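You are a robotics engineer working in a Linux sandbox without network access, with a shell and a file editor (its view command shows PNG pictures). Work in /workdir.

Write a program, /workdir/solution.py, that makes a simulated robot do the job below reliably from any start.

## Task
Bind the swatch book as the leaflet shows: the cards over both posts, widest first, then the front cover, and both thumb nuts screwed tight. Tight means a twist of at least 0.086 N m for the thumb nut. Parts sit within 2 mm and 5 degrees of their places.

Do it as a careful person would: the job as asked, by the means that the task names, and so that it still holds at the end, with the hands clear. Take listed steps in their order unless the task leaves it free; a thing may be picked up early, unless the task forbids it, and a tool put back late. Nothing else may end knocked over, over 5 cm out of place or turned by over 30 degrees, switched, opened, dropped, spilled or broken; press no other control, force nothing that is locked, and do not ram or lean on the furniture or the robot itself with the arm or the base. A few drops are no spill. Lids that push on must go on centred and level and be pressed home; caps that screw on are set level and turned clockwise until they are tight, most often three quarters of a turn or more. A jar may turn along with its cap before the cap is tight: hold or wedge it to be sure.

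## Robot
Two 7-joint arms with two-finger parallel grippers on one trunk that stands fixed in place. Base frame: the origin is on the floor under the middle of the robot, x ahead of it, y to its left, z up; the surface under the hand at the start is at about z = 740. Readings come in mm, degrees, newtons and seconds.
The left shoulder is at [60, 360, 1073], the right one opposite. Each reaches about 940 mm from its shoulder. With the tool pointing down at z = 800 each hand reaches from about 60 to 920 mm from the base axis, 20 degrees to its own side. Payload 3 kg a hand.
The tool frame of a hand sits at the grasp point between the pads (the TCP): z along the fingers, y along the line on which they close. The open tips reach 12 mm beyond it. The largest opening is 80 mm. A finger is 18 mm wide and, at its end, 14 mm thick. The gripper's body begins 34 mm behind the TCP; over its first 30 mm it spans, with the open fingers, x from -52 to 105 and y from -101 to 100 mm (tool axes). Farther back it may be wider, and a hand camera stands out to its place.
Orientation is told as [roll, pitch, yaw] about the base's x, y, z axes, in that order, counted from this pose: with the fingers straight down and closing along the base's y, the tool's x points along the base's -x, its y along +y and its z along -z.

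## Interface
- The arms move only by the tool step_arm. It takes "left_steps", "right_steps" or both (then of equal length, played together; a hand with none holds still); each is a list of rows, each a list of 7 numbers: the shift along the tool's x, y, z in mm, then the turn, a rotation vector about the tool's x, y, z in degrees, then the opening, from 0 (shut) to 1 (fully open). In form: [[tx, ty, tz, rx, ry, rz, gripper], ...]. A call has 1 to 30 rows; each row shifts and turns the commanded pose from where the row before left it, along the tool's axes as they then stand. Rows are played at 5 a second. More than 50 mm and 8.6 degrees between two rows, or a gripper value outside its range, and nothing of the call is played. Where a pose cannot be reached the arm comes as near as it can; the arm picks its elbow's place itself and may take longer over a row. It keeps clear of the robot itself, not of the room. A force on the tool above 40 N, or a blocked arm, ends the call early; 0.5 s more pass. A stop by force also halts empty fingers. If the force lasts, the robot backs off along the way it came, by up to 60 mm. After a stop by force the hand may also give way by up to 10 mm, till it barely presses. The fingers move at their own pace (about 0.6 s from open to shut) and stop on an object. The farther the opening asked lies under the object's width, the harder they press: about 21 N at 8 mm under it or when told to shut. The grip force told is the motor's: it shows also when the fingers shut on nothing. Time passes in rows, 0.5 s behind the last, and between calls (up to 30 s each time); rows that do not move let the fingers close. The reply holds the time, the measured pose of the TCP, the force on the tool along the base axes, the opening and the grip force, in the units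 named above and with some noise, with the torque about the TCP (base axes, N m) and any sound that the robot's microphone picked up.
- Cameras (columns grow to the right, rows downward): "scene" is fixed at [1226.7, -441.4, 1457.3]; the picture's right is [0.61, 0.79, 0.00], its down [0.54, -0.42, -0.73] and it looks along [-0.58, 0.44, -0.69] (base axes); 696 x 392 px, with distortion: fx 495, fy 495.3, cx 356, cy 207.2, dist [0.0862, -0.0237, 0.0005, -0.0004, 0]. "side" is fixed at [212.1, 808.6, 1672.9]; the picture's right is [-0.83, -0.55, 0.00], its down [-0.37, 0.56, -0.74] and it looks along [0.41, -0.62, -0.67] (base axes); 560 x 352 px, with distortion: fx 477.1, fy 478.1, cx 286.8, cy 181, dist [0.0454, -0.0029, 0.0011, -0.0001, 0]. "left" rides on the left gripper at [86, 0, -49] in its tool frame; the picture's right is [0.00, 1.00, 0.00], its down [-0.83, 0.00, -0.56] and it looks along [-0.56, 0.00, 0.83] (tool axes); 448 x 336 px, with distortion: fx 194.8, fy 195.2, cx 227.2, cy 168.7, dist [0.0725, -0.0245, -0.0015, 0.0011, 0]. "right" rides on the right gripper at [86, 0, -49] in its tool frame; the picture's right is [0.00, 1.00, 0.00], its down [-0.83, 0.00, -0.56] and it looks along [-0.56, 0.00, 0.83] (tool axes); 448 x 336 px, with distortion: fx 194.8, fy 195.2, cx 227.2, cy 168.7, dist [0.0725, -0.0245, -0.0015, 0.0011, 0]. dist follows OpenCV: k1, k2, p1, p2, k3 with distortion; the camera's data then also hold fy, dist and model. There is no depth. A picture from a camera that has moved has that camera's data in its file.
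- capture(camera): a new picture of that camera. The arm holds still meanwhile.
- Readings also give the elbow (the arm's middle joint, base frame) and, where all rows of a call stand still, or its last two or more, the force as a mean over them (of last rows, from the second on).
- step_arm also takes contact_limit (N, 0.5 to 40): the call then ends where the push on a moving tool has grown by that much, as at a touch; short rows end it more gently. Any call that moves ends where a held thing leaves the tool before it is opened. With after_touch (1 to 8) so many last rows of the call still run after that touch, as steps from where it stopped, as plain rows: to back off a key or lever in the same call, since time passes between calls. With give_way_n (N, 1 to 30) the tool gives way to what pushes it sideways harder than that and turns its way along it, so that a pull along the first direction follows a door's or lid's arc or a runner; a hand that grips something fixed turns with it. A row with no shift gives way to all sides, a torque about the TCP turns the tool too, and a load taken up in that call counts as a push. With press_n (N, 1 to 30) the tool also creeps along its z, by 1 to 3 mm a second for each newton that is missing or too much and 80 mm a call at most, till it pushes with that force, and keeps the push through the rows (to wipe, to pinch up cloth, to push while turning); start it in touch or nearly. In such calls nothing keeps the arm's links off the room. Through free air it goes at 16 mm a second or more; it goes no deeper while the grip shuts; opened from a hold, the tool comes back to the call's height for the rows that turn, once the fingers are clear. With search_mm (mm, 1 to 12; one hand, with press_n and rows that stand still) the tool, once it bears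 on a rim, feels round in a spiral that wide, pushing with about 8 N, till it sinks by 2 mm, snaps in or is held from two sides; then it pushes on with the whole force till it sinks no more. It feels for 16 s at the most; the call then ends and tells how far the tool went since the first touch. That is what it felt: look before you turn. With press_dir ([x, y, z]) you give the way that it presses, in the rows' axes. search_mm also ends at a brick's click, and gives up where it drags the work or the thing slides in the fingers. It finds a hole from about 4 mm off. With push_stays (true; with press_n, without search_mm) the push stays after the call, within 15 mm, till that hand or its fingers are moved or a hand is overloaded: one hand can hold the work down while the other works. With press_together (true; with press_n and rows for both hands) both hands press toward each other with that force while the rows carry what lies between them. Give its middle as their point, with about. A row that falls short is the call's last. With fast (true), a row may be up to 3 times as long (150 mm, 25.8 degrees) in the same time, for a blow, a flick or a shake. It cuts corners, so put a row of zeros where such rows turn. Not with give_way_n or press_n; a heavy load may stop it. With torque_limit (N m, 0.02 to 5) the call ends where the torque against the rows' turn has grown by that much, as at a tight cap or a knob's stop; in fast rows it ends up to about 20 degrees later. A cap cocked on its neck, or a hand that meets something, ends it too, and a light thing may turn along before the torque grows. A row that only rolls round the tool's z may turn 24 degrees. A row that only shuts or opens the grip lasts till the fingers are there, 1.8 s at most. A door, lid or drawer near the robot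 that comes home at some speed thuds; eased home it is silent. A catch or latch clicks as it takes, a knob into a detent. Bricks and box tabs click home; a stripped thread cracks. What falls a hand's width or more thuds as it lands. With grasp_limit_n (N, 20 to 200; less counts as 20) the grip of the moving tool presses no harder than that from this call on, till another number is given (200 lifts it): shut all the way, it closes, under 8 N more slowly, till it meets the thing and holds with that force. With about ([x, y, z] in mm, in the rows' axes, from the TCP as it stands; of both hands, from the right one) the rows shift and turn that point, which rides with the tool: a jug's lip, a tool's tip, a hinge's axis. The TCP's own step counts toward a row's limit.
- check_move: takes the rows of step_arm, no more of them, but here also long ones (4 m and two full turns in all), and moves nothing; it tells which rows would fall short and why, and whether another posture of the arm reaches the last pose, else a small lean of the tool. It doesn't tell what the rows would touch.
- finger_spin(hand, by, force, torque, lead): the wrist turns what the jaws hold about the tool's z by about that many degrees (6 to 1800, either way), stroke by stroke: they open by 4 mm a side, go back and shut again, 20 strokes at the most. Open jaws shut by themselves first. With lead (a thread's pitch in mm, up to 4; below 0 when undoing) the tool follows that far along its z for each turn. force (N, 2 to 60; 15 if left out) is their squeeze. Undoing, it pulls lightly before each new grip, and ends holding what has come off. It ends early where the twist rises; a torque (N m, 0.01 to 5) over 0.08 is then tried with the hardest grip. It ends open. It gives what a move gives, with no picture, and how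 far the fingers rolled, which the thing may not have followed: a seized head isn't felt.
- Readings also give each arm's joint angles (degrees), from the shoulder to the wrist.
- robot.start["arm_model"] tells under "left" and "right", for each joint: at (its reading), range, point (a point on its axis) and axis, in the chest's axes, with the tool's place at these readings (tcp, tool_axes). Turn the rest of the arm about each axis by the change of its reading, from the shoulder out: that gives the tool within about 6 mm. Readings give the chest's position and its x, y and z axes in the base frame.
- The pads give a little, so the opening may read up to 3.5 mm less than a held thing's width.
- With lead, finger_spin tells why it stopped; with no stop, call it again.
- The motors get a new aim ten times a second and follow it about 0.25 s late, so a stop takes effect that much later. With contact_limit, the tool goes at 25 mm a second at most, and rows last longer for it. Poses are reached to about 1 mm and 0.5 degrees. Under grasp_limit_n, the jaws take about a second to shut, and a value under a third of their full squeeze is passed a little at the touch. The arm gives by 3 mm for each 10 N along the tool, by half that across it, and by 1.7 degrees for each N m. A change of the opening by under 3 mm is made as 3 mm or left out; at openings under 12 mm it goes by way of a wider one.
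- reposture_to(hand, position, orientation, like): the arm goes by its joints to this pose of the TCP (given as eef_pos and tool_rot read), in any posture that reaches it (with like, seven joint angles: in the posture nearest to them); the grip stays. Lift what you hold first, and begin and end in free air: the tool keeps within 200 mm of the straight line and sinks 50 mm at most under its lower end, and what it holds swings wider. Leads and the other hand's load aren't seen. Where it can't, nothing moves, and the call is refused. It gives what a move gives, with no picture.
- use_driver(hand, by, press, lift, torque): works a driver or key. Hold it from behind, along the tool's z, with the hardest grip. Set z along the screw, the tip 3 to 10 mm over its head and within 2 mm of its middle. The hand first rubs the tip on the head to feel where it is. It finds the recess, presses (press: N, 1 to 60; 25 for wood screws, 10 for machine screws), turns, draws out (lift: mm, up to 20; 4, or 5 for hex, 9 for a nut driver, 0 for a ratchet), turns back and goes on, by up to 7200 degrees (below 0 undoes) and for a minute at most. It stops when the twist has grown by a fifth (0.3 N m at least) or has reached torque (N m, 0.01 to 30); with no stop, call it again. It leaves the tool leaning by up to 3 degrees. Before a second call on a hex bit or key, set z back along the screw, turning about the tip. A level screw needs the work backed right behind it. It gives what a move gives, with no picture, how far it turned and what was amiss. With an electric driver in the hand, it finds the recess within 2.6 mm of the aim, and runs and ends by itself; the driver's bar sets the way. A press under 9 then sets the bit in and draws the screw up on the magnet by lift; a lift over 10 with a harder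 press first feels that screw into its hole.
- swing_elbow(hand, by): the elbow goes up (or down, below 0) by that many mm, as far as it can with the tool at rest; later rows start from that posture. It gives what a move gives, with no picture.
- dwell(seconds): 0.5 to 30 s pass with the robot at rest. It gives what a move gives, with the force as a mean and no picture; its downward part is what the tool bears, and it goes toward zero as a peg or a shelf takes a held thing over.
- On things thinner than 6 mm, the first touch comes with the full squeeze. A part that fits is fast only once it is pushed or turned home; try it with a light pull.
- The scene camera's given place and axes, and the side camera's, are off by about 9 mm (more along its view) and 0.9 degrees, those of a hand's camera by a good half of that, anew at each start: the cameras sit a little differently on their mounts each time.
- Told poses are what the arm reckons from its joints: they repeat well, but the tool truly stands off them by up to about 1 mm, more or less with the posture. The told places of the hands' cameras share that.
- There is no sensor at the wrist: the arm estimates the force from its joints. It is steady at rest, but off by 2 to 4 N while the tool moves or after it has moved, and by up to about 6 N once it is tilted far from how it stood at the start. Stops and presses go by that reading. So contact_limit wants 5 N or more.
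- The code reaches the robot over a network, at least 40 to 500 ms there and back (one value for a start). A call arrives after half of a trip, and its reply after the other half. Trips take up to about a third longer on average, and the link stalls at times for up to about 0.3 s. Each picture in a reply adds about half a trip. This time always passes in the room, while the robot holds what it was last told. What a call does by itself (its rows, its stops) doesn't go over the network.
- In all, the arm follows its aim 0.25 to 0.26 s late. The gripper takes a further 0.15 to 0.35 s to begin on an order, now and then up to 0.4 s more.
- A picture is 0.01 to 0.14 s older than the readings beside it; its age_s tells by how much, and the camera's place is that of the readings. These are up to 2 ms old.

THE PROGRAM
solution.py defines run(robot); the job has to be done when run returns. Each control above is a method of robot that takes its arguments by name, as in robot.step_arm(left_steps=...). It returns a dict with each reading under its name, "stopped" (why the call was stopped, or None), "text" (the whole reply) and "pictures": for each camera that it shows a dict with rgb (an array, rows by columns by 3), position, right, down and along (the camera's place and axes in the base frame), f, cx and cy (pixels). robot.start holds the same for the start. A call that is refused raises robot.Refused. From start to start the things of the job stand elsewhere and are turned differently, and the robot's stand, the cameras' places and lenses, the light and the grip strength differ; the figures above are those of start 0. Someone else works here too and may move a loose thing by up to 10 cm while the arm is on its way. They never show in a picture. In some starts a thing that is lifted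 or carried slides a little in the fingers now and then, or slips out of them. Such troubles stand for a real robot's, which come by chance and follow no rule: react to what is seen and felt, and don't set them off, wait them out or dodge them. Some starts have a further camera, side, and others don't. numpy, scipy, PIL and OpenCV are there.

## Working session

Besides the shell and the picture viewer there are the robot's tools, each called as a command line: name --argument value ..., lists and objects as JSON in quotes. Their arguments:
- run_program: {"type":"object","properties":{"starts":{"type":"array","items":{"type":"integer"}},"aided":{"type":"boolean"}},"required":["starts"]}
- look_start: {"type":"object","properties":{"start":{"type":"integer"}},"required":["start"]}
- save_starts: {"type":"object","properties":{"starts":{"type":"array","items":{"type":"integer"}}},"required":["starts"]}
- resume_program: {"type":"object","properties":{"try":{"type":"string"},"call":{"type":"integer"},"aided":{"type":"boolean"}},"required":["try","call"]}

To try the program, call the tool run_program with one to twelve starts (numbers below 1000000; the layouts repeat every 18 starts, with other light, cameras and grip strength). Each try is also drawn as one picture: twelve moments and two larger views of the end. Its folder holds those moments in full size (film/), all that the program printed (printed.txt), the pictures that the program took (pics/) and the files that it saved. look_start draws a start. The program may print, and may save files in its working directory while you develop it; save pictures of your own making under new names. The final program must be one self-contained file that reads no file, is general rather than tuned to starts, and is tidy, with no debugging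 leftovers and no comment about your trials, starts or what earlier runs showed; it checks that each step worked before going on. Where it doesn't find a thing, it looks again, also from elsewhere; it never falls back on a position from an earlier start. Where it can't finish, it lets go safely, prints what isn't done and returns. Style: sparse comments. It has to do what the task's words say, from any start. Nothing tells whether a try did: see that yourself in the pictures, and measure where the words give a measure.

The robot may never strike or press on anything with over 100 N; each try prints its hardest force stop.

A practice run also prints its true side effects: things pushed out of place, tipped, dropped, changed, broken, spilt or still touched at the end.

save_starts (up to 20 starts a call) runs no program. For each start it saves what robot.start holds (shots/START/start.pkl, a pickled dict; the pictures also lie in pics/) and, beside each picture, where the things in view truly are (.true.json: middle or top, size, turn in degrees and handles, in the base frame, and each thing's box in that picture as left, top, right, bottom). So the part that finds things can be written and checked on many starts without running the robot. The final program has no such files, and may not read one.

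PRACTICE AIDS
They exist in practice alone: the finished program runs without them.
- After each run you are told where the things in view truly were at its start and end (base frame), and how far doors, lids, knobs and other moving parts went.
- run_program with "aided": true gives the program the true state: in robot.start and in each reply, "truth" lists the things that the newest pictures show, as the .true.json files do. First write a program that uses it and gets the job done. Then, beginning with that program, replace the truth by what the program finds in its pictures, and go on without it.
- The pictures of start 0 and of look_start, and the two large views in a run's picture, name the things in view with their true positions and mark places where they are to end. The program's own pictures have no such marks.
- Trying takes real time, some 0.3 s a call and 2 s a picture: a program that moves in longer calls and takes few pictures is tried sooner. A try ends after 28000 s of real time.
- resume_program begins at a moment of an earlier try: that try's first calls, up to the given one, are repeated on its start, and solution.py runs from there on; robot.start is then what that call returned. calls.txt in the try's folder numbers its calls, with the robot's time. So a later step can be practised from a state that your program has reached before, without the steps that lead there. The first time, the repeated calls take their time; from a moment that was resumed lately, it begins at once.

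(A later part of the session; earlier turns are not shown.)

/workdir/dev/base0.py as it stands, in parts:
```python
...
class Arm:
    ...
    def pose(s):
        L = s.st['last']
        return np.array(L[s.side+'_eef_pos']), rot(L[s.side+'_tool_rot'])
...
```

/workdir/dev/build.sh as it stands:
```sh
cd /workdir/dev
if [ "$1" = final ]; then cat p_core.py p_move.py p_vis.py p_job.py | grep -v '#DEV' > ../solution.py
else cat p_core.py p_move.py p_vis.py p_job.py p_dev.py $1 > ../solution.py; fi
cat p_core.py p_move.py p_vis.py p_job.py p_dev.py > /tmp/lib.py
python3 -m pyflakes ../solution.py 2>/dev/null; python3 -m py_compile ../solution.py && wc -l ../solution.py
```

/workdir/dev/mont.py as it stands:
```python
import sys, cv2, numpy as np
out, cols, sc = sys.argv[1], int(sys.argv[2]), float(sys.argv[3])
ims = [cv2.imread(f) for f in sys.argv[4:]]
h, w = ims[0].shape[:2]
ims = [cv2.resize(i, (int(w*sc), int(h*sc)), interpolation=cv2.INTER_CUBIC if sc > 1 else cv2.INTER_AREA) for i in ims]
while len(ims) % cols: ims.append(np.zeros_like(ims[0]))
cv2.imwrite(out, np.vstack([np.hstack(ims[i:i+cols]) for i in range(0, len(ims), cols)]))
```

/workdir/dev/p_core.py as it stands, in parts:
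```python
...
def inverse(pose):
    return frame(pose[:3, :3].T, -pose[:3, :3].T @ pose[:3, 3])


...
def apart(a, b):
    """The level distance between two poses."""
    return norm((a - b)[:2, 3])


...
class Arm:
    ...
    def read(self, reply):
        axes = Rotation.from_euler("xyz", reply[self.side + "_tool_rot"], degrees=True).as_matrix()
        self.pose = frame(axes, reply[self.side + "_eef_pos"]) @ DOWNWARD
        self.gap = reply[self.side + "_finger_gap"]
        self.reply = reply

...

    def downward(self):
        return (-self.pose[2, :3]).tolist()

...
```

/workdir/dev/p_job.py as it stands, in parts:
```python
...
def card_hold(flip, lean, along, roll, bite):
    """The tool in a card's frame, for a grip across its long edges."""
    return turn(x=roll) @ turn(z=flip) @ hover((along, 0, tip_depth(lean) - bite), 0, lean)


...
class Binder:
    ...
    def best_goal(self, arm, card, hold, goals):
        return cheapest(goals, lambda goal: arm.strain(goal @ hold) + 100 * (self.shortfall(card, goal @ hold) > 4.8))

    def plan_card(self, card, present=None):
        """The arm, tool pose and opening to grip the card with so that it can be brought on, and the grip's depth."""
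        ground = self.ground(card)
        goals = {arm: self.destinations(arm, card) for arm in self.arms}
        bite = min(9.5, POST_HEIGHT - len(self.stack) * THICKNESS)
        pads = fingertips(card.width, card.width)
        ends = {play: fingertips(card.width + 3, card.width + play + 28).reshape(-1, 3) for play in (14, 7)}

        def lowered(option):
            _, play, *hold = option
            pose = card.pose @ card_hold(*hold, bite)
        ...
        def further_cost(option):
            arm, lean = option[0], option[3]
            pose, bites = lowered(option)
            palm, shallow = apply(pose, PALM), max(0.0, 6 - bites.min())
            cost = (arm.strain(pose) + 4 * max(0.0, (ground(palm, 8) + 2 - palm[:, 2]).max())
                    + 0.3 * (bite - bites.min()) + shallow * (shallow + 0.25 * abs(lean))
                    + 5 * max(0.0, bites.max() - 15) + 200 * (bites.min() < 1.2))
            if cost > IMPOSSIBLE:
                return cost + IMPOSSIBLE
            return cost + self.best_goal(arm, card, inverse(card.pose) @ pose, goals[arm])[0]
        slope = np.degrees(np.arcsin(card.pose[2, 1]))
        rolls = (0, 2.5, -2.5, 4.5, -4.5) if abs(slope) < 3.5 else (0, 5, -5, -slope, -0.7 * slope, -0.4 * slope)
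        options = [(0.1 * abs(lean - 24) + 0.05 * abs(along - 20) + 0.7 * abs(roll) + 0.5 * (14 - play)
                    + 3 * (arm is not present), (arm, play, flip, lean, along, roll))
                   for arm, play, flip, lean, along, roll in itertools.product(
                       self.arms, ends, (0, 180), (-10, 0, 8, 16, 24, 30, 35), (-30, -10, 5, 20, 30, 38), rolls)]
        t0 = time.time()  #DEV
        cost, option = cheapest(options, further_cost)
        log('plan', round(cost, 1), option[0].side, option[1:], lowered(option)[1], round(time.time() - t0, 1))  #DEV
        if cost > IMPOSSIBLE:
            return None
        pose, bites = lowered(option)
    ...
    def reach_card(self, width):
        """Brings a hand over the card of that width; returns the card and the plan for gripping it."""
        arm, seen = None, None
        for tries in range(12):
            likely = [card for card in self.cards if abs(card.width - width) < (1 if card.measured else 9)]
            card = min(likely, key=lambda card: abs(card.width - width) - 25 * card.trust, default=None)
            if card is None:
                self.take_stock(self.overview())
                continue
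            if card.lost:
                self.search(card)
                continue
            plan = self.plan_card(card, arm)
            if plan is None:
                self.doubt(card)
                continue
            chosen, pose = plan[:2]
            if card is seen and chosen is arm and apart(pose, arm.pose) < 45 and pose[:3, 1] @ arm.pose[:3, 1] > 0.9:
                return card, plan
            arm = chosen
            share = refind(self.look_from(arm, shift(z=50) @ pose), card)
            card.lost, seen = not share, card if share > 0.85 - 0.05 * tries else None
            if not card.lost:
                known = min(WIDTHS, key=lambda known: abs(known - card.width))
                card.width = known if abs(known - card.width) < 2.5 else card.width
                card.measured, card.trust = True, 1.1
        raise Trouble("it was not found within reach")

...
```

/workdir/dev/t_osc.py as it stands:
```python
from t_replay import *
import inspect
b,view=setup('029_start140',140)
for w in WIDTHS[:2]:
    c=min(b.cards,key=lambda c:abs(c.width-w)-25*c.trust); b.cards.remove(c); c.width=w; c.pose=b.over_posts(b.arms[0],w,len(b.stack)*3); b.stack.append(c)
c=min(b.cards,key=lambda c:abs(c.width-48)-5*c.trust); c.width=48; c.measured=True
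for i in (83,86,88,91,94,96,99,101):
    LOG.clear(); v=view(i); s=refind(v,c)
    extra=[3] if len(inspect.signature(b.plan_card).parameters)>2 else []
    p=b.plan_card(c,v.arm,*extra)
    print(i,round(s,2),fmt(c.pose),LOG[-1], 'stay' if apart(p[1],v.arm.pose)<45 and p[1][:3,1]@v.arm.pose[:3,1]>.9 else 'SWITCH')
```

```bash
cd /workdir/dev; python3 - <<'E'
s=open('p_job.py').read()
def rep(a,b):
    global s
    assert s.count(a)==1,a
    s=s.replace(a,b)
rep('''    def plan_card(self, card, present=None):
        """The arm, tool pose and opening to grip the card with so that it can be brought on, and the grip's depth."""
''','''    def plan_card(self, card, present, inertia):
        """The arm, tool pose and opening to grip the card with so that it can be brought on, and the grip's depth.

        Grips that the present arm is not yet over cost the inertia more.
        """
''')
rep('''            return cost + self.best_goal(arm, card, inverse(card.pose) @ pose, goals[arm])[0]
''','''            return cost + self.best_goal(arm, card, inverse(card.pose) @ pose, goals[arm])[0]

        def detour(arm, *hold):
            return 0 if arm is present and arm.is_over(card.pose @ card_hold(*hold, bite)) else inertia
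''')
rep("+ 3 * (arm is not present), (arm, play","+ detour(arm, flip, lean, along, roll), (arm, play")
rep("plan = self.plan_card(card, arm)","plan = self.plan_card(card, arm, 3 * tries)")
rep("if card is seen and chosen is arm and apart(pose, arm.pose) < 45 and pose[:3, 1] @ arm.pose[:3, 1] > 0.9:","if card is seen and chosen is arm and arm.is_over(pose):")
open('p_job.py','w').write(s)
s=open('p_core.py').read()
rep('''    def downward(self):''','''    def is_over(self, pose):
        return apart(pose, self.pose) < 45 and pose[:3, 1] @ self.pose[:3, 1] > 0.9

    def downward(self):''')
open('p_core.py','w').write(s)
E
grep -n plan_card p_*.py; sh build.sh; python3 t_osc.py
cat > ../solution.py <<'E'
def run(robot):
    for cam in ("right", "scene"):
        r = robot.capture(camera=cam)
        print(cam, [(t["centre"], t["yaw"], t["tilt"]) for t in r["truth"] if "nut" in t["name"]])
E
```

```text
p_job.py:276:    def plan_card(self, card, present, inertia):
p_job.py:394:            plan = self.plan_card(card, arm, 3 * tries)
1430 ../solution.py
83 1.0 [854.5 345.1 757.2 h-90.0 r0.6 p0.3] plan 6.9 left (14, 0, 0, 20, 2.5) [9.08 6.99] 0.3 stay
86 0.98 [854.4 345.7 757.6 h-90.0 r0.4 p-0.1] plan 6.5 left (14, 180, 8, 20, 2.5) [7.62 9.72] 0.6 stay
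88 1.0 [854.5 345.0 757.4 h-90.0 r0.4 p0.2] plan 7.2 left (14, 0, 0, 20, 2.5) [9.51 7.41] 0.4 stay
91 1.0 [854.5 345.7 757.6 h-90.0 r0.4 p-0.0] plan 6.5 left (14, 180, 8, 20, 2.5) [7.71 9.8 ] 0.3 stay
94 1.0 [854.4 345.0 757.3 h-90.0 r0.5 p0.2] plan 6.9 left (14, 0, 0, 20, 2.5) [9.28 7.19] 0.3 stay
96 1.0 [854.5 345.7 757.7 h-90.0 r0.1 p-0.1] plan 6.9 left (14, 180, 8, 20, 2.5) [ 7.91 10.01] 0.4 stay
99 1.0 [854.3 345.2 757.2 h-90.0 r0.5 p0.2] plan 6.9 left (14, 0, 0, 20, 2.5) [9.19 7.1 ] 0.4 stay
101 1.0 [854.7 345.8 757.6 h-90.0 r0.2 p-0.1] plan 7.0 left (14, 180, 8, 20, 2.5) [7.82 9.91] 0.3 stay
```

resume_program --try "029_start128" --call 224 --aided true

```text
start 128: the program ran to its end; ended at 427 s after 2 calls; force stops 0; side effects: none; picture: runs/031_start128/film.png
truly, at the start (base frame, mm): purple swatch card middle [710.0, -355.0, 755.0], turned 0.0 degrees; orange swatch card middle [615.0, 145.0, 755.0], turned -90.0 degrees; green swatch card middle [805.0, 145.0, 755.0], turned -90.0 degrees; yellow swatch card middle [710.0, -445.0, 755.0], turned 0.0 degrees; red swatch card middle [710.0, -265.0, 755.0], turned 0.0 degrees; front cover middle [710.0, 145.0, 755.0], turned -90.0 degrees; thumb nut middle [625.0, -58.0, 752.0], turned -90.0 degrees; thumb nut middle [612.0, -128.0, 752.0], turned 70.0 degrees; swatch project board middle [710.0, -105.0, 747.0], turned -90.0 degrees; back cover middle [740.0, -105.0, 761.0], turned -90.0 degrees
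truly, at the end (base frame, mm): purple swatch card middle [743.0, -105.0, 751.0], turned -90.0 degrees; orange swatch card middle [746.0, -105.0, 754.0], turned -90.0 degrees; green swatch card middle [748.0, -104.0, 757.0], turned -90.0 degrees; yellow swatch card middle [751.0, -104.0, 760.0], turned -90.0 degrees; red swatch card middle [753.0, -104.0, 763.0], turned -90.0 degrees; front cover middle [757.0, -104.0, 766.0], turned -90.0 degrees; thumb nut middle [760.0, -53.0, 778.0], turned -60.0 degrees; thumb nut middle [612.0, -128.0, 752.0], turned 70.0 degrees; back cover middle [740.0, -105.0, 761.0], turned -90.0 degrees; swatch project board middle [710.0, -105.0, 747.0], turned -90.0 degrees; swatch book leaflet middle [995.0, -176.0, 873.0], turned -90.0 degrees
right [([760.0, -53.0, 778.0], -60.0, 0), ([612.0, -128.0, 752.0], 70.0, 0)]
scene [([760.0, -53.0, 778.0], -60.0, 0), ([612.0, -128.0, 752.0], 70.0, 0)]
```

```bash
cd /workdir; sh dev/build.sh final; awk 'length>120{print FILENAME": "FNR": "length}' solution.py; cp solution.py dev/sol_final3.py; md5sum solution.py
```

```text
1386 ../solution.py
87672f252e865b202f6940f90b00a89b  solution.py
```

run_program --starts '[140,145,146,152,153,155,158,159,160,161,165,169]'

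```text
start 140: the program ran to its end; ended at 1107 s after 441 calls; force stops 0; side effects: none; picture: runs/032_start140/film.png
truly, at the start (base frame, mm): purple swatch card middle [760.0, -155.0, 755.0], turned 0.0 degrees; orange swatch card middle [665.0, 345.0, 755.0], turned -90.0 degrees; green swatch card middle [855.0, 345.0, 755.0], turned -90.0 degrees; yellow swatch card middle [760.0, -245.0, 755.0], turned 0.0 degrees; red swatch card middle [760.0, -65.0, 755.0], turned 0.0 degrees; front cover middle [760.0, 345.0, 755.0], turned -90.0 degrees; thumb nut middle [671.0, 125.0, 752.0], turned -122.0 degrees; thumb nut middle [683.0, 62.0, 752.0], turned -16.0 degrees; swatch project board middle [760.0, 95.0, 747.0], turned -90.0 degrees; back cover middle [790.0, 95.0, 761.0], turned -90.0 degrees
truly, at the end (base frame, mm): purple swatch card middle [793.0, 94.0, 751.0], turned -90.0 degrees; orange swatch card middle [795.0, 94.0, 754.0], turned -90.0 degrees; green swatch card middle [798.0, 95.0, 757.0], turned -90.0 degrees; yellow swatch card middle [801.0, 95.0, 760.0], turned -90.0 degrees; red swatch card middle [802.0, 95.0, 763.0], turned -90.0 degrees; front cover middle [805.0, 95.0, 766.0], turned -90.0 degrees; thumb nut middle [810.0, 147.0, 774.0], turned -147.0 degrees; thumb nut middle [810.0, 43.0, 774.0], turned -49.0 degrees; swatch project board middle [760.0, 95.0, 747.0], turned -90.0 degrees; back cover middle [790.0, 95.0, 761.0], turned -90.0 degrees
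The swatch book is bound.

start 145: the program ran to its end; ended at 1018 s after 413 calls; force stops 0; side effects: none; picture: runs/032_start145/film.png
truly, at the start (base frame, mm): purple swatch card middle [760.0, -155.0, 755.0], turned 0.0 degrees; orange swatch card middle [665.0, 345.0, 755.0], turned -90.0 degrees; green swatch card middle [855.0, 345.0, 755.0], turned -90.0 degrees; yellow swatch card middle [760.0, -245.0, 755.0], turned 0.0 degrees; red swatch card middle [760.0, -65.0, 755.0], turned 0.0 degrees; front cover middle [760.0, 345.0, 755.0], turned -90.0 degrees; thumb nut middle [667.0, 128.0, 752.0], turned 95.0 degrees; thumb nut middle [664.0, 49.0, 752.0], turned 69.0 degrees; swatch project board middle [760.0, 95.0, 747.0], turned -90.0 degrees; back cover middle [790.0, 95.0, 761.0], turned -90.0 degrees
truly, at the end (base frame, mm): purple swatch card middle [792.0, 95.0, 751.0], turned -90.0 degrees; orange swatch card middle [795.0, 95.0, 754.0], turned -90.0 degrees; green swatch card middle [797.0, 95.0, 757.0], turned -90.0 degrees; yellow swatch card middle [800.0, 95.0, 760.0], turned -90.0 degrees; red swatch card middle [803.0, 95.0, 763.0], turned -90.0 degrees; front cover middle [806.0, 95.0, 766.0], turned -90.0 degrees; thumb nut middle [810.0, 147.0, 774.0], turned 61.0 degrees; thumb nut middle [810.0, 43.0, 774.0], turned 30.0 degrees; swatch project board middle [760.0, 95.0, 747.0], turned -90.0 degrees; back cover middle [790.0, 95.0, 761.0], turned -90.0 degrees
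The swatch book is bound.

start 146: the program ran to its end; ended at 1030 s after 456 calls; force stops 0; side effects: none; picture: runs/032_start146/film.png
truly, at the start (base frame, mm): purple swatch card middle [710.0, -355.0, 755.0], turned 0.0 degrees; orange swatch card middle [615.0, 145.0, 755.0], turned -90.0 degrees; green swatch card middle [805.0, 145.0, 755.0], turned -90.0 degrees; yellow swatch card middle [710.0, -445.0, 755.0], turned 0.0 degrees; red swatch card middle [710.0, -265.0, 755.0], turned 0.0 degrees; front cover middle [710.0, 145.0, 755.0], turned -90.0 degrees; thumb nut middle [625.0, -58.0, 752.0], turned -90.0 degrees; thumb nut middle [612.0, -128.0, 752.0], turned 70.0 degrees; swatch project board middle [710.0, -105.0, 747.0], turned -90.0 degrees; back cover middle [740.0, -105.0, 761.0], turned -90.0 degrees
truly, at the end (base frame, mm): purple swatch card middle [743.0, -106.0, 751.0], turned -91.0 degrees; orange swatch card middle [745.0, -106.0, 754.0], turned -91.0 degrees; green swatch card middle [748.0, -105.0, 757.0], turned -91.0 degrees; yellow swatch card middle [750.0, -105.0, 760.0], turned -91.0 degrees; red swatch card middle [753.0, -105.0, 763.0], turned -91.0 degrees; front cover middle [755.0, -105.0, 766.0], turned -91.0 degrees; thumb nut middle [760.0, -53.0, 774.0], turned -125.0 degrees; thumb nut middle [759.0, -157.0, 774.0], turned 171.0 degrees; swatch project board middle [709.0, -105.0, 747.0], turned -90.0 degrees; back cover middle [739.0, -105.0, 761.0], turned -90.0 degrees
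Setback with the second thumb nut: stopped in row 5 (right hand): the held thing left the tool.
The swatch book is bound.

start 152: the program ran to its end; ended at 1205 s after 439 calls; force stops 0; side effects: none; picture: runs/032_start152/film.png
truly, at the start (base frame, mm): purple swatch card middle [760.0, -155.0, 755.0], turned 0.0 degrees; orange swatch card middle [665.0, 345.0, 755.0], turned -90.0 degrees; green swatch card middle [855.0, 345.0, 755.0], turned -90.0 degrees; yellow swatch card middle [760.0, -245.0, 755.0], turned 0.0 degrees; red swatch card middle [760.0, -65.0, 755.0], turned 0.0 degrees; front cover middle [760.0, 345.0, 755.0], turned -90.0 degrees; thumb nut middle [682.0, 162.0, 752.0], turned 132.0 degrees; thumb nut middle [675.0, 48.0, 752.0], turned -90.0 degrees; swatch project board middle [760.0, 95.0, 747.0], turned -90.0 degrees; back cover middle [790.0, 95.0, 761.0], turned -90.0 degrees
truly, at the end (base frame, mm): purple swatch card middle [793.0, 94.0, 751.0], turned -90.0 degrees; orange swatch card middle [795.0, 94.0, 754.0], turned -90.0 degrees; green swatch card middle [798.0, 94.0, 757.0], turned -90.0 degrees; yellow swatch card middle [800.0, 94.0, 760.0], turned -90.0 degrees; red swatch card middle [803.0, 94.0, 763.0], turned -90.0 degrees; front cover middle [806.0, 94.0, 766.0], turned -90.0 degrees; thumb nut middle [810.0, 146.0, 774.0], turned 100.0 degrees; thumb nut middle [810.0, 42.0, 774.0], turned -123.0 degrees; swatch project board middle [760.0, 94.0, 747.0], turned -90.0 degrees; back cover middle [790.0, 94.0, 761.0], turned -90.0 degrees
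The swatch book is bound.

start 153: the program ran to its end; ended at 954 s after 410 calls; force stops 0; side effects: none; picture: runs/032_start153/film.png
truly, at the start (base frame, mm): purple swatch card middle [760.0, -305.0, 755.0], turned 0.0 degrees; orange swatch card middle [665.0, 195.0, 755.0], turned -90.0 degrees; green swatch card middle [855.0, 195.0, 755.0], turned -90.0 degrees; yellow swatch card middle [760.0, -395.0, 755.0], turned 0.0 degrees; red swatch card middle [760.0, -215.0, 755.0], turned 0.0 degrees; front cover middle [760.0, 195.0, 755.0], turned -90.0 degrees; thumb nut middle [675.0, -8.0, 752.0], turned -90.0 degrees; thumb nut middle [678.0, -71.0, 752.0], turned 41.0 degrees; swatch project board middle [760.0, -55.0, 747.0], turned -90.0 degrees; back cover middle [790.0, -55.0, 761.0], turned -90.0 degrees
truly, at the end (base frame, mm): purple swatch card middle [792.0, -55.0, 751.0], turned -90.0 degrees; orange swatch card middle [795.0, -55.0, 754.0], turned -90.0 degrees; green swatch card middle [798.0, -55.0, 757.0], turned -90.0 degrees; yellow swatch card middle [800.0, -55.0, 760.0], turned -90.0 degrees; red swatch card middle [803.0, -55.0, 763.0], turned -90.0 degrees; front cover middle [806.0, -55.0, 766.0], turned -90.0 degrees; thumb nut middle [810.0, -4.0, 774.0], turned -121.0 degrees; thumb nut middle [809.0, -108.0, 774.0], turned 4.0 degrees; swatch project board middle [760.0, -55.0, 747.0], turned -90.0 degrees; back cover middle [790.0, -55.0, 761.0], turned -90.0 degrees
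The swatch book is bound.

start 155: the program ran to its end; ended at 976 s after 405 calls; force stops 0; side effects: none; picture: runs/032_start155/film.png
truly, at the start (base frame, mm): purple swatch card middle [760.0, -255.0, 755.0], turned 0.0 degrees; orange swatch card middle [665.0, 245.0, 755.0], turned -90.0 degrees; green swatch card middle [855.0, 245.0, 755.0], turned -90.0 degrees; yellow swatch card middle [760.0, -345.0, 755.0], turned 0.0 degrees; red swatch card middle [760.0, -165.0, 755.0], turned 0.0 degrees; front cover middle [760.0, 245.0, 755.0], turned -90.0 degrees; thumb nut middle [675.0, 42.0, 752.0], turned -90.0 degrees; thumb nut middle [677.0, -34.0, 752.0], turned -105.0 degrees; swatch project board middle [760.0, -5.0, 747.0], turned -90.0 degrees; back cover middle [790.0, -5.0, 761.0], turned -90.0 degrees
truly, at the end (base frame, mm): purple swatch card middle [793.0, -5.0, 751.0], turned -90.0 degrees; orange swatch card middle [795.0, -5.0, 754.0], turned -90.0 degrees; green swatch card middle [798.0, -5.0, 757.0], turned -90.0 degrees; yellow swatch card middle [801.0, -5.0, 760.0], turned -90.0 degrees; red swatch card middle [803.0, -5.0, 763.0], turned -90.0 degrees; front cover middle [806.0, -5.0, 766.0], turned -90.0 degrees; thumb nut middle [810.0, 46.0, 774.0], turned -117.0 degrees; thumb nut middle [810.0, -58.0, 774.0], turned -139.0 degrees
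The swatch book is bound.

start 158: the program ran to its end; ended at 1065 s after 430 calls; force stops 0; side effects: none; picture: runs/032_start158/film.png
truly, at the start (base frame, mm): purple swatch card middle [760.0, -155.0, 755.0], turned 0.0 degrees; orange swatch card middle [665.0, 345.0, 755.0], turned -90.0 degrees; green swatch card middle [855.0, 345.0, 755.0], turned -90.0 degrees; yellow swatch card middle [760.0, -245.0, 755.0], turned 0.0 degrees; red swatch card middle [760.0, -65.0, 755.0], turned 0.0 degrees; front cover middle [760.0, 345.0, 755.0], turned -90.0 degrees; thumb nut middle [671.0, 125.0, 752.0], turned -122.0 degrees; thumb nut middle [683.0, 62.0, 752.0], turned -16.0 degrees; swatch project board middle [760.0, 95.0, 747.0], turned -90.0 degrees; back cover middle [790.0, 95.0, 761.0], turned -90.0 degrees
truly, at the end (base frame, mm): purple swatch card middle [792.0, 95.0, 751.0], turned -90.0 degrees; orange swatch card middle [795.0, 95.0, 754.0], turned -90.0 degrees; green swatch card middle [798.0, 95.0, 757.0], turned -90.0 degrees; yellow swatch card middle [800.0, 95.0, 760.0], turned -90.0 degrees; red swatch card middle [802.0, 95.0, 763.0], turned -90.0 degrees; front cover middle [806.0, 95.0, 766.0], turned -90.0 degrees; thumb nut middle [810.0, 147.0, 774.0], turned -150.0 degrees; thumb nut middle [810.0, 43.0, 774.0], turned -50.0 degrees; swatch project board middle [760.0, 95.0, 747.0], turned -90.0 degrees; back cover middle [790.0, 95.0, 761.0], turned -90.0 degrees
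The swatch book is bound.

start 159: the program ran to its end; ended at 1021 s after 406 calls; force stops 0; side effects: none; picture: runs/032_start159/film.png
truly, at the start (base frame, mm): purple swatch card middle [760.0, -255.0, 755.0], turned 0.0 degrees; orange swatch card middle [665.0, 245.0, 755.0], turned -90.0 degrees; green swatch card middle [855.0, 245.0, 755.0], turned -90.0 degrees; yellow swatch card middle [760.0, -345.0, 755.0], turned 0.0 degrees; red swatch card middle [760.0, -165.0, 755.0], turned 0.0 degrees; front cover middle [760.0, 245.0, 755.0], turned -90.0 degrees; thumb nut middle [675.0, 42.0, 752.0], turned -90.0 degrees; thumb nut middle [675.0, -52.0, 752.0], turned -90.0 degrees; swatch project board middle [760.0, -5.0, 747.0], turned -90.0 degrees; back cover middle [790.0, -5.0, 761.0], turned -90.0 degrees
truly, at the end (base frame, mm): purple swatch card middle [794.0, -6.0, 751.0], turned -90.0 degrees; orange swatch card middle [796.0, -6.0, 754.0], turned -91.0 degrees; green swatch card middle [799.0, -6.0, 757.0], turned -90.0 degrees; yellow swatch card middle [801.0, -6.0, 760.0], turned -90.0 degrees; red swatch card middle [803.0, -5.0, 763.0], turned -90.0 degrees; front cover middle [806.0, -6.0, 766.0], turned -90.0 degrees; thumb nut middle [811.0, 46.0, 774.0], turned -119.0 degrees; thumb nut middle [810.0, -58.0, 774.0], turned -123.0 degrees
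The swatch book is bound.

start 160: the program ran to its end; ended at 871 s after 390 calls; force stops 0; side effects: none; picture: runs/032_start160/film.png
truly, at the start (base frame, mm): purple swatch card middle [710.0, -205.0, 755.0], turned 0.0 degrees; orange swatch card middle [615.0, 295.0, 755.0], turned -90.0 degrees; green swatch card middle [805.0, 295.0, 755.0], turned -90.0 degrees; yellow swatch card middle [710.0, -295.0, 755.0], turned 0.0 degrees; red swatch card middle [710.0, -115.0, 755.0], turned 0.0 degrees; front cover middle [710.0, 295.0, 755.0], turned -90.0 degrees; thumb nut middle [625.0, 92.0, 752.0], turned -90.0 degrees; thumb nut middle [625.0, -2.0, 752.0], turned -90.0 degrees; swatch project board middle [710.0, 45.0, 747.0], turned -90.0 degrees; back cover middle [740.0, 45.0, 761.0], turned -90.0 degrees
truly, at the end (base frame, mm): purple swatch card middle [743.0, 45.0, 751.0], turned -90.0 degrees; orange swatch card middle [745.0, 45.0, 754.0], turned -90.0 degrees; green swatch card middle [747.0, 45.0, 757.0], turned -90.0 degrees; yellow swatch card middle [750.0, 45.0, 760.0], turned -90.0 degrees; red swatch card middle [753.0, 45.0, 763.0], turned -90.0 degrees; front cover middle [756.0, 45.0, 766.0], turned -90.0 degrees; thumb nut middle [760.0, 97.0, 774.0], turned -127.0 degrees; thumb nut middle [760.0, -7.0, 774.0], turned -129.0 degrees; swatch project board middle [710.0, 44.0, 747.0], turned -90.0 degrees; back cover middle [740.0, 45.0, 761.0], turned -90.0 degrees
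The swatch book is bound.

start 161: the program ran to its end; ended at 994 s after 399 calls; force stops 0; side effects: none; picture: runs/032_start161/film.png
truly, at the start (base frame, mm): purple swatch card middle [710.0, -255.0, 755.0], turned 0.0 degrees; orange swatch card middle [615.0, 245.0, 755.0], turned -90.0 degrees; green swatch card middle [805.0, 245.0, 755.0], turned -90.0 degrees; yellow swatch card middle [710.0, -345.0, 755.0], turned 0.0 degrees; red swatch card middle [710.0, -165.0, 755.0], turned 0.0 degrees; front cover middle [710.0, 245.0, 755.0], turned -90.0 degrees; thumb nut middle [632.0, 50.0, 752.0], turned -36.0 degrees; thumb nut middle [641.0, -26.0, 752.0], turned -70.0 degrees; swatch project board middle [710.0, -5.0, 747.0], turned -90.0 degrees; back cover middle [740.0, -5.0, 761.0], turned -90.0 degrees
truly, at the end (base frame, mm): purple swatch card middle [742.0, -6.0, 751.0], turned -90.0 degrees; orange swatch card middle [745.0, -6.0, 754.0], turned -90.0 degrees; green swatch card middle [747.0, -6.0, 757.0], turned -90.0 degrees; yellow swatch card middle [750.0, -6.0, 760.0], turned -90.0 degrees; red swatch card middle [752.0, -6.0, 763.0], turned -90.0 degrees; front cover middle [755.0, -6.0, 766.0], turned -90.0 degrees; thumb nut middle [760.0, 46.0, 774.0], turned -71.0 degrees; thumb nut middle [759.0, -58.0, 774.0], turned -108.0 degrees
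The swatch book is bound.

start 165: the program ran to its end; ended at 959 s after 401 calls; force stops 0; side effects: none; picture: runs/032_start165/film.png
truly, at the start (base frame, mm): purple swatch card middle [710.0, -255.0, 755.0], turned 0.0 degrees; orange swatch card middle [615.0, 245.0, 755.0], turned -90.0 degrees; green swatch card middle [805.0, 245.0, 755.0], turned -90.0 degrees; yellow swatch card middle [710.0, -345.0, 755.0], turned 0.0 degrees; red swatch card middle [710.0, -165.0, 755.0], turned 0.0 degrees; front cover middle [710.0, 245.0, 755.0], turned -90.0 degrees; thumb nut middle [625.0, 42.0, 752.0], turned -90.0 degrees; thumb nut middle [616.0, -31.0, 752.0], turned -131.0 degrees; swatch project board middle [710.0, -5.0, 747.0], turned -90.0 degrees; back cover middle [740.0, -5.0, 761.0], turned -90.0 degrees
truly, at the end (base frame, mm): purple swatch card middle [743.0, -5.0, 751.0], turned -90.0 degrees; orange swatch card middle [746.0, -6.0, 754.0], turned -90.0 degrees; green swatch card middle [748.0, -5.0, 757.0], turned -90.0 degrees; yellow swatch card middle [750.0, -5.0, 760.0], turned -90.0 degrees; red swatch card middle [753.0, -5.0, 763.0], turned -90.0 degrees; front cover middle [756.0, -5.0, 766.0], turned -90.0 degrees; thumb nut middle [760.0, 47.0, 774.0], turned -121.0 degrees; thumb nut middle [760.0, -57.0, 774.0], turned -166.0 degrees
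The swatch book is bound.

start 169: the program ran to its end; ended at 943 s after 398 calls; force stops 0; side effects: none; picture: runs/032_start169/film.png
truly, at the start (base frame, mm): purple swatch card middle [710.0, -155.0, 755.0], turned 0.0 degrees; orange swatch card middle [615.0, 345.0, 755.0], turned -90.0 degrees; green swatch card middle [805.0, 345.0, 755.0], turned -90.0 degrees; yellow swatch card middle [710.0, -245.0, 755.0], turned 0.0 degrees; red swatch card middle [710.0, -65.0, 755.0], turned 0.0 degrees; front cover middle [710.0, 345.0, 755.0], turned -90.0 degrees; thumb nut middle [625.0, 142.0, 752.0], turned -90.0 degrees; thumb nut middle [608.0, 56.0, 752.0], turned -13.0 degrees; swatch project board middle [710.0, 95.0, 747.0], turned -90.0 degrees; back cover middle [740.0, 95.0, 761.0], turned -90.0 degrees
truly, at the end (base frame, mm): purple swatch card middle [743.0, 94.0, 751.0], turned -90.0 degrees; orange swatch card middle [745.0, 95.0, 754.0], turned -90.0 degrees; green swatch card middle [748.0, 95.0, 757.0], turned -90.0 degrees; yellow swatch card middle [751.0, 95.0, 760.0], turned -90.0 degrees; red swatch card middle [753.0, 95.0, 763.0], turned -90.0 degrees; front cover middle [756.0, 95.0, 766.0], turned -90.0 degrees; thumb nut middle [760.0, 146.0, 774.0], turned -124.0 degrees; thumb nut middle [760.0, 42.0, 774.0], turned -49.0 degrees; swatch project board middle [710.0, 95.0, 747.0], turned -90.0 degrees; back cover middle [740.0, 94.0, 761.0], turned -90.0 degrees
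The swatch book is bound.
```

```bash
cd /workdir; for r in 146 152; do echo $r; grep -E 'capture|finger_spin' runs/032_start$r/calls.txt | awk '{printf "%s:%s:%s ", $1,$2,substr($4,1,1)}'; echo; done; ls runs/032_start152/pics | grep png | tr '\n' ' '
```

```text
146
3:5.0:c 6:10.4:c 8:14.2:c 10:17.9:c 12:22.5:c 14:24.8:c 17:34.4:c 19:38.2:c 21:42.8:c 23:45.1:c 26:53.8:c 33:65.7:c 36:74.2:c 39:78.1:c 42:81.6:c 44:85.3:c 51:97.0:c 54:105.7:c 57:109.7:c 60:113.3:c 63:122.8:c 71:135.8:c 74:144.5:c 77:148.5:c 80:152.2:c 83:160.1:c 91:172.8:c 94:181.8:c 97:185.8:c 100:189.4:c 102:194.1:c 108:204.7:c 111:212.2:c 114:216.3:c 117:219.8:c 119:223.2:c 125:233.7:c 128:242.4:c 131:246.2:c 134:249.9:c 136:255.2:c 138:259.2:c 140:263.5:c 142:267.7:c 144:271.7:c 151:286.2:c 156:292.7:c 160:299.9:c 162:303.9:c 224:459.9:c 226:463.9:c 257:547.9:f 266:565.4:c 268:569.5:c 270:573.9:c 272:577.9:c 274:582.4:c 276:586.5:c 278:590.5:c 289:614.8:c 291:618.8:c 295:628.9:c 297:633.2:c 299:637.2:c 301:641.0:c 303:645.0:c 305:649.0:c 321:691.2:c 323:695.3:c 325:699.7:c 327:703.9:c 329:707.9:c 337:726.7:c 340:730.8:c 344:737.9:c 346:741.9:c 408:904.8:c 410:908.9:c 444:1004.4:f 453:1021.8:c 455:1025.8:c 
152
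3:6.3:c 6:13.1:c 8:17.8:c 10:22.4:c 12:27.9:c 14:31.1:c 17:40.9:c 19:45.6:c 21:51.0:c 23:54.1:c 26:66.3:c 34:82.6:c 37:96.5:c 42:104.9:c 45:109.7:c 47:113.8:c 55:130.7:c 58:140.7:c 61:145.8:c 64:150.5:c 67:160.8:c 74:176.3:c 77:186.3:c 82:194.5:c 85:199.5:c 88:209.6:c 94:224.5:c 102:247.8:c 108:261.6:c 111:275.2:c 116:283.4:c 119:288.4:c 122:299.8:c 128:314.4:c 131:326.8:c 136:335.4:c 139:340.3:c 141:344.6:c 143:347.9:c 151:365.2:c 154:375.1:c 158:381.6:c 161:387.1:c 163:395.2:c 165:400.2:c 167:405.6:c 169:411.4:c 171:416.2:c 180:437.2:c 183:442.5:c 187:451.2:c 189:456.1:c 249:640.3:c 251:645.1:c 288:769.5:f 295:787.4:c 297:792.3:c 299:797.5:c 301:802.4:c 303:808.0:c 305:813.4:c 307:818.4:c 316:838.5:c 321:846.6:c 323:853.7:c 327:863.4:c 329:868.2:c 391:1056.2:c 393:1061.0:c 427:1174.5:f 436:1195.8:c 438:1200.6:c 
000_left.png 000_right.png 000_scene.png 000_side.png 004_left.png 008_right.png 010_right.png 013_right.png 016_right.png 018_right.png 022_left.png 025_left.png 028_left.png 030_left.png 034_left.png 045_left.png 050_left.png 056_left.png 060_left.png 063_left.png 073_left.png 077_left.png 080_left.png 084_left.png 088_left.png 096_left.png 100_left.png 106_left.png 110_left.png 113_right.png 121_right.png 131_left.png 138_left.png 141_left.png 147_left.png 150_left.png 154_left.png 161_left.png 164_left.png 170_left.png 173_left.png 175_left.png 177_left.png 186_left.png 190_left.png 194_left.png 198_left.png 200_left.png 202_left.png 204_left.png 207_left.png 209_left.png 219_left.png 222_left.png 226_left.png 228_left.png 295_left.png 297_left.png 345_left.png 347_left.png 349_left.png 351_left.png 353_left.png 355_left.png 357_left.png 367_left.png 372_left.png 374_left.png 378_left.png 380_left.png 446_left.png 448_left.png 493_left.png 496_left.png 
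```

View /workdir/runs/032_start152/film.png

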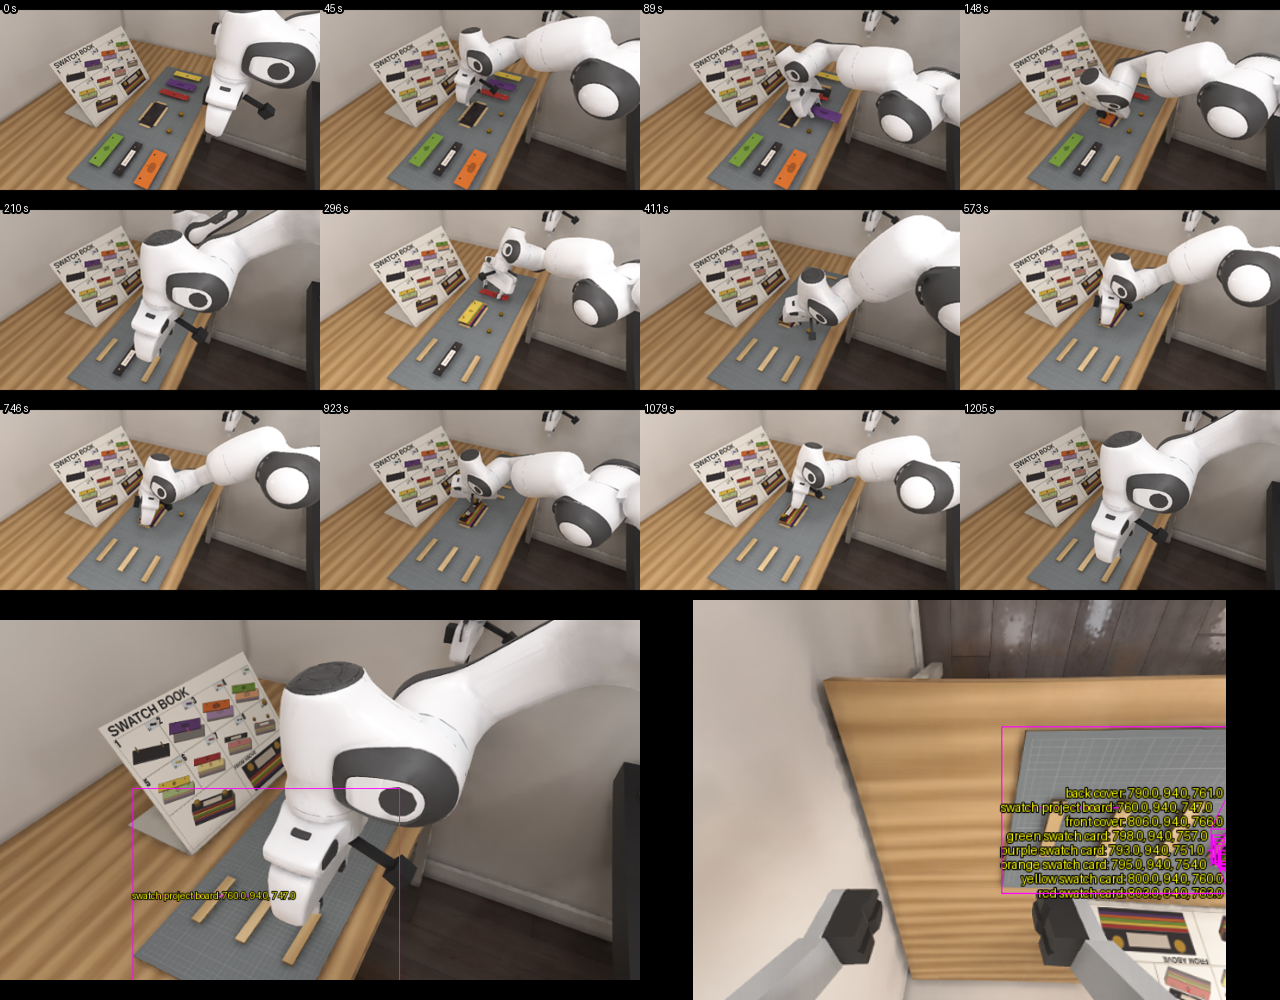

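```bash
cd /workdir; cat > solution.py <<'E'
def run(robot):
    r = robot.capture(camera="right")
    print([(t["centre"], t["yaw"], t["tilt"]) for t in r["truth"] if "nut" in t["name"]])
E
ls runs/032_start146/pics | grep png | tail -32 | tr '\n' ' '; python3 dev/mont.py /tmp/m.png 6 0.55 $(ls runs/032_start146/pics/*.png | tail -24 | head -20)
```

```text
192_right.png 195_right.png 264_right.png 266_right.png 310_right.png 312_right.png 314_right.png 316_right.png 319_right.png 321_right.png 323_right.png 335_right.png 337_right.png 341_right.png 343_right.png 345_right.png 347_right.png 349_right.png 352_right.png 369_right.png 371_right.png 373_right.png 375_right.png 377_right.png 386_right.png 389_right.png 393_right.png 395_right.png 461_right.png 463_right.png 508_right.png 510_right.png 
```

resume_program --try "032_start146" --call 346 --aided true

```text
start 146: the program ran to its end; ended at 742 s after 1 calls; force stops 0; side effects: none; picture: runs/033_start146/film.png
truly, at the start (base frame, mm): purple swatch card middle [710.0, -355.0, 755.0], turned 0.0 degrees; orange swatch card middle [615.0, 145.0, 755.0], turned -90.0 degrees; green swatch card middle [805.0, 145.0, 755.0], turned -90.0 degrees; yellow swatch card middle [710.0, -445.0, 755.0], turned 0.0 degrees; red swatch card middle [710.0, -265.0, 755.0], turned 0.0 degrees; front cover middle [710.0, 145.0, 755.0], turned -90.0 degrees; thumb nut middle [625.0, -58.0, 752.0], turned -90.0 degrees; thumb nut middle [612.0, -128.0, 752.0], turned 70.0 degrees; swatch project board middle [710.0, -105.0, 747.0], turned -90.0 degrees; back cover middle [740.0, -105.0, 761.0], turned -90.0 degrees
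truly, at the end (base frame, mm): purple swatch card middle [744.0, -106.0, 751.0], turned -90.0 degrees; orange swatch card middle [745.0, -106.0, 754.0], turned -90.0 degrees; green swatch card middle [748.0, -105.0, 757.0], turned -90.0 degrees; yellow swatch card middle [751.0, -105.0, 760.0], turned -90.0 degrees; red swatch card middle [753.0, -105.0, 763.0], turned -90.0 degrees; front cover middle [756.0, -105.0, 766.0], turned -90.0 degrees; thumb nut middle [760.0, -53.0, 774.0], turned -125.0 degrees; thumb nut middle [760.0, -157.0, 778.0], turned -150.0 degrees; back cover middle [740.0, -105.0, 761.0], turned -90.0 degrees; swatch project board middle [710.0, -105.0, 747.0], turned -90.0 degrees; swatch book leaflet middle [995.0, -175.0, 873.0], turned -90.0 degrees
[([760.0, -53.0, 774.0], -125.0, 0), ([760.0, -157.0, 778.0], -150.0, 0)]
```

View /tmp/m.png

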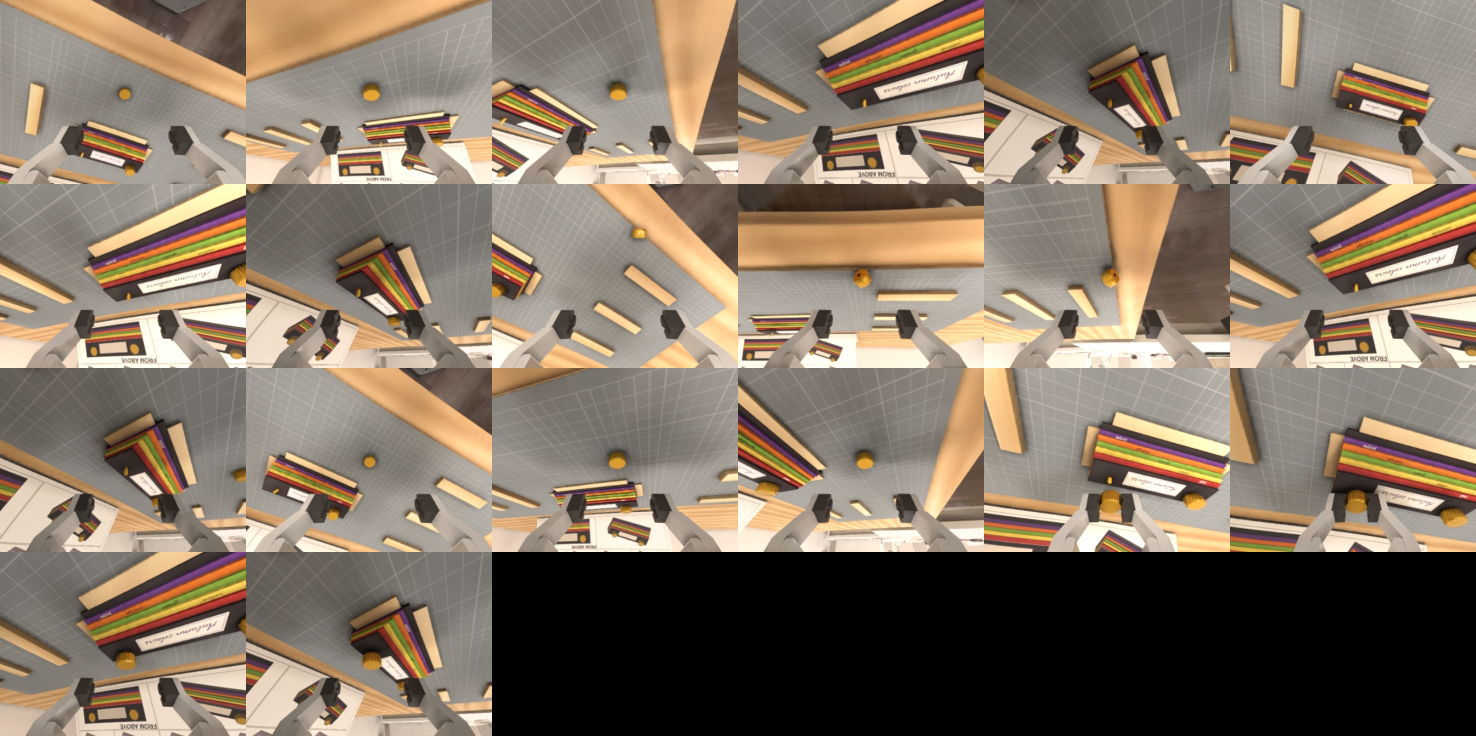

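```bash
cd /workdir; cp dev/sol_final3.py solution.py; md5sum solution.py; python3 -c "print([s%18 for s in (1010,2345,7778,12018,31417,54321,99999,123456,271828,500004,777777,987654)])"
```

```text
87672f252e865b202f6940f90b00a89b  solution.py
[2, 5, 2, 12, 7, 15, 9, 12, 10, 0, 15, 12]
```

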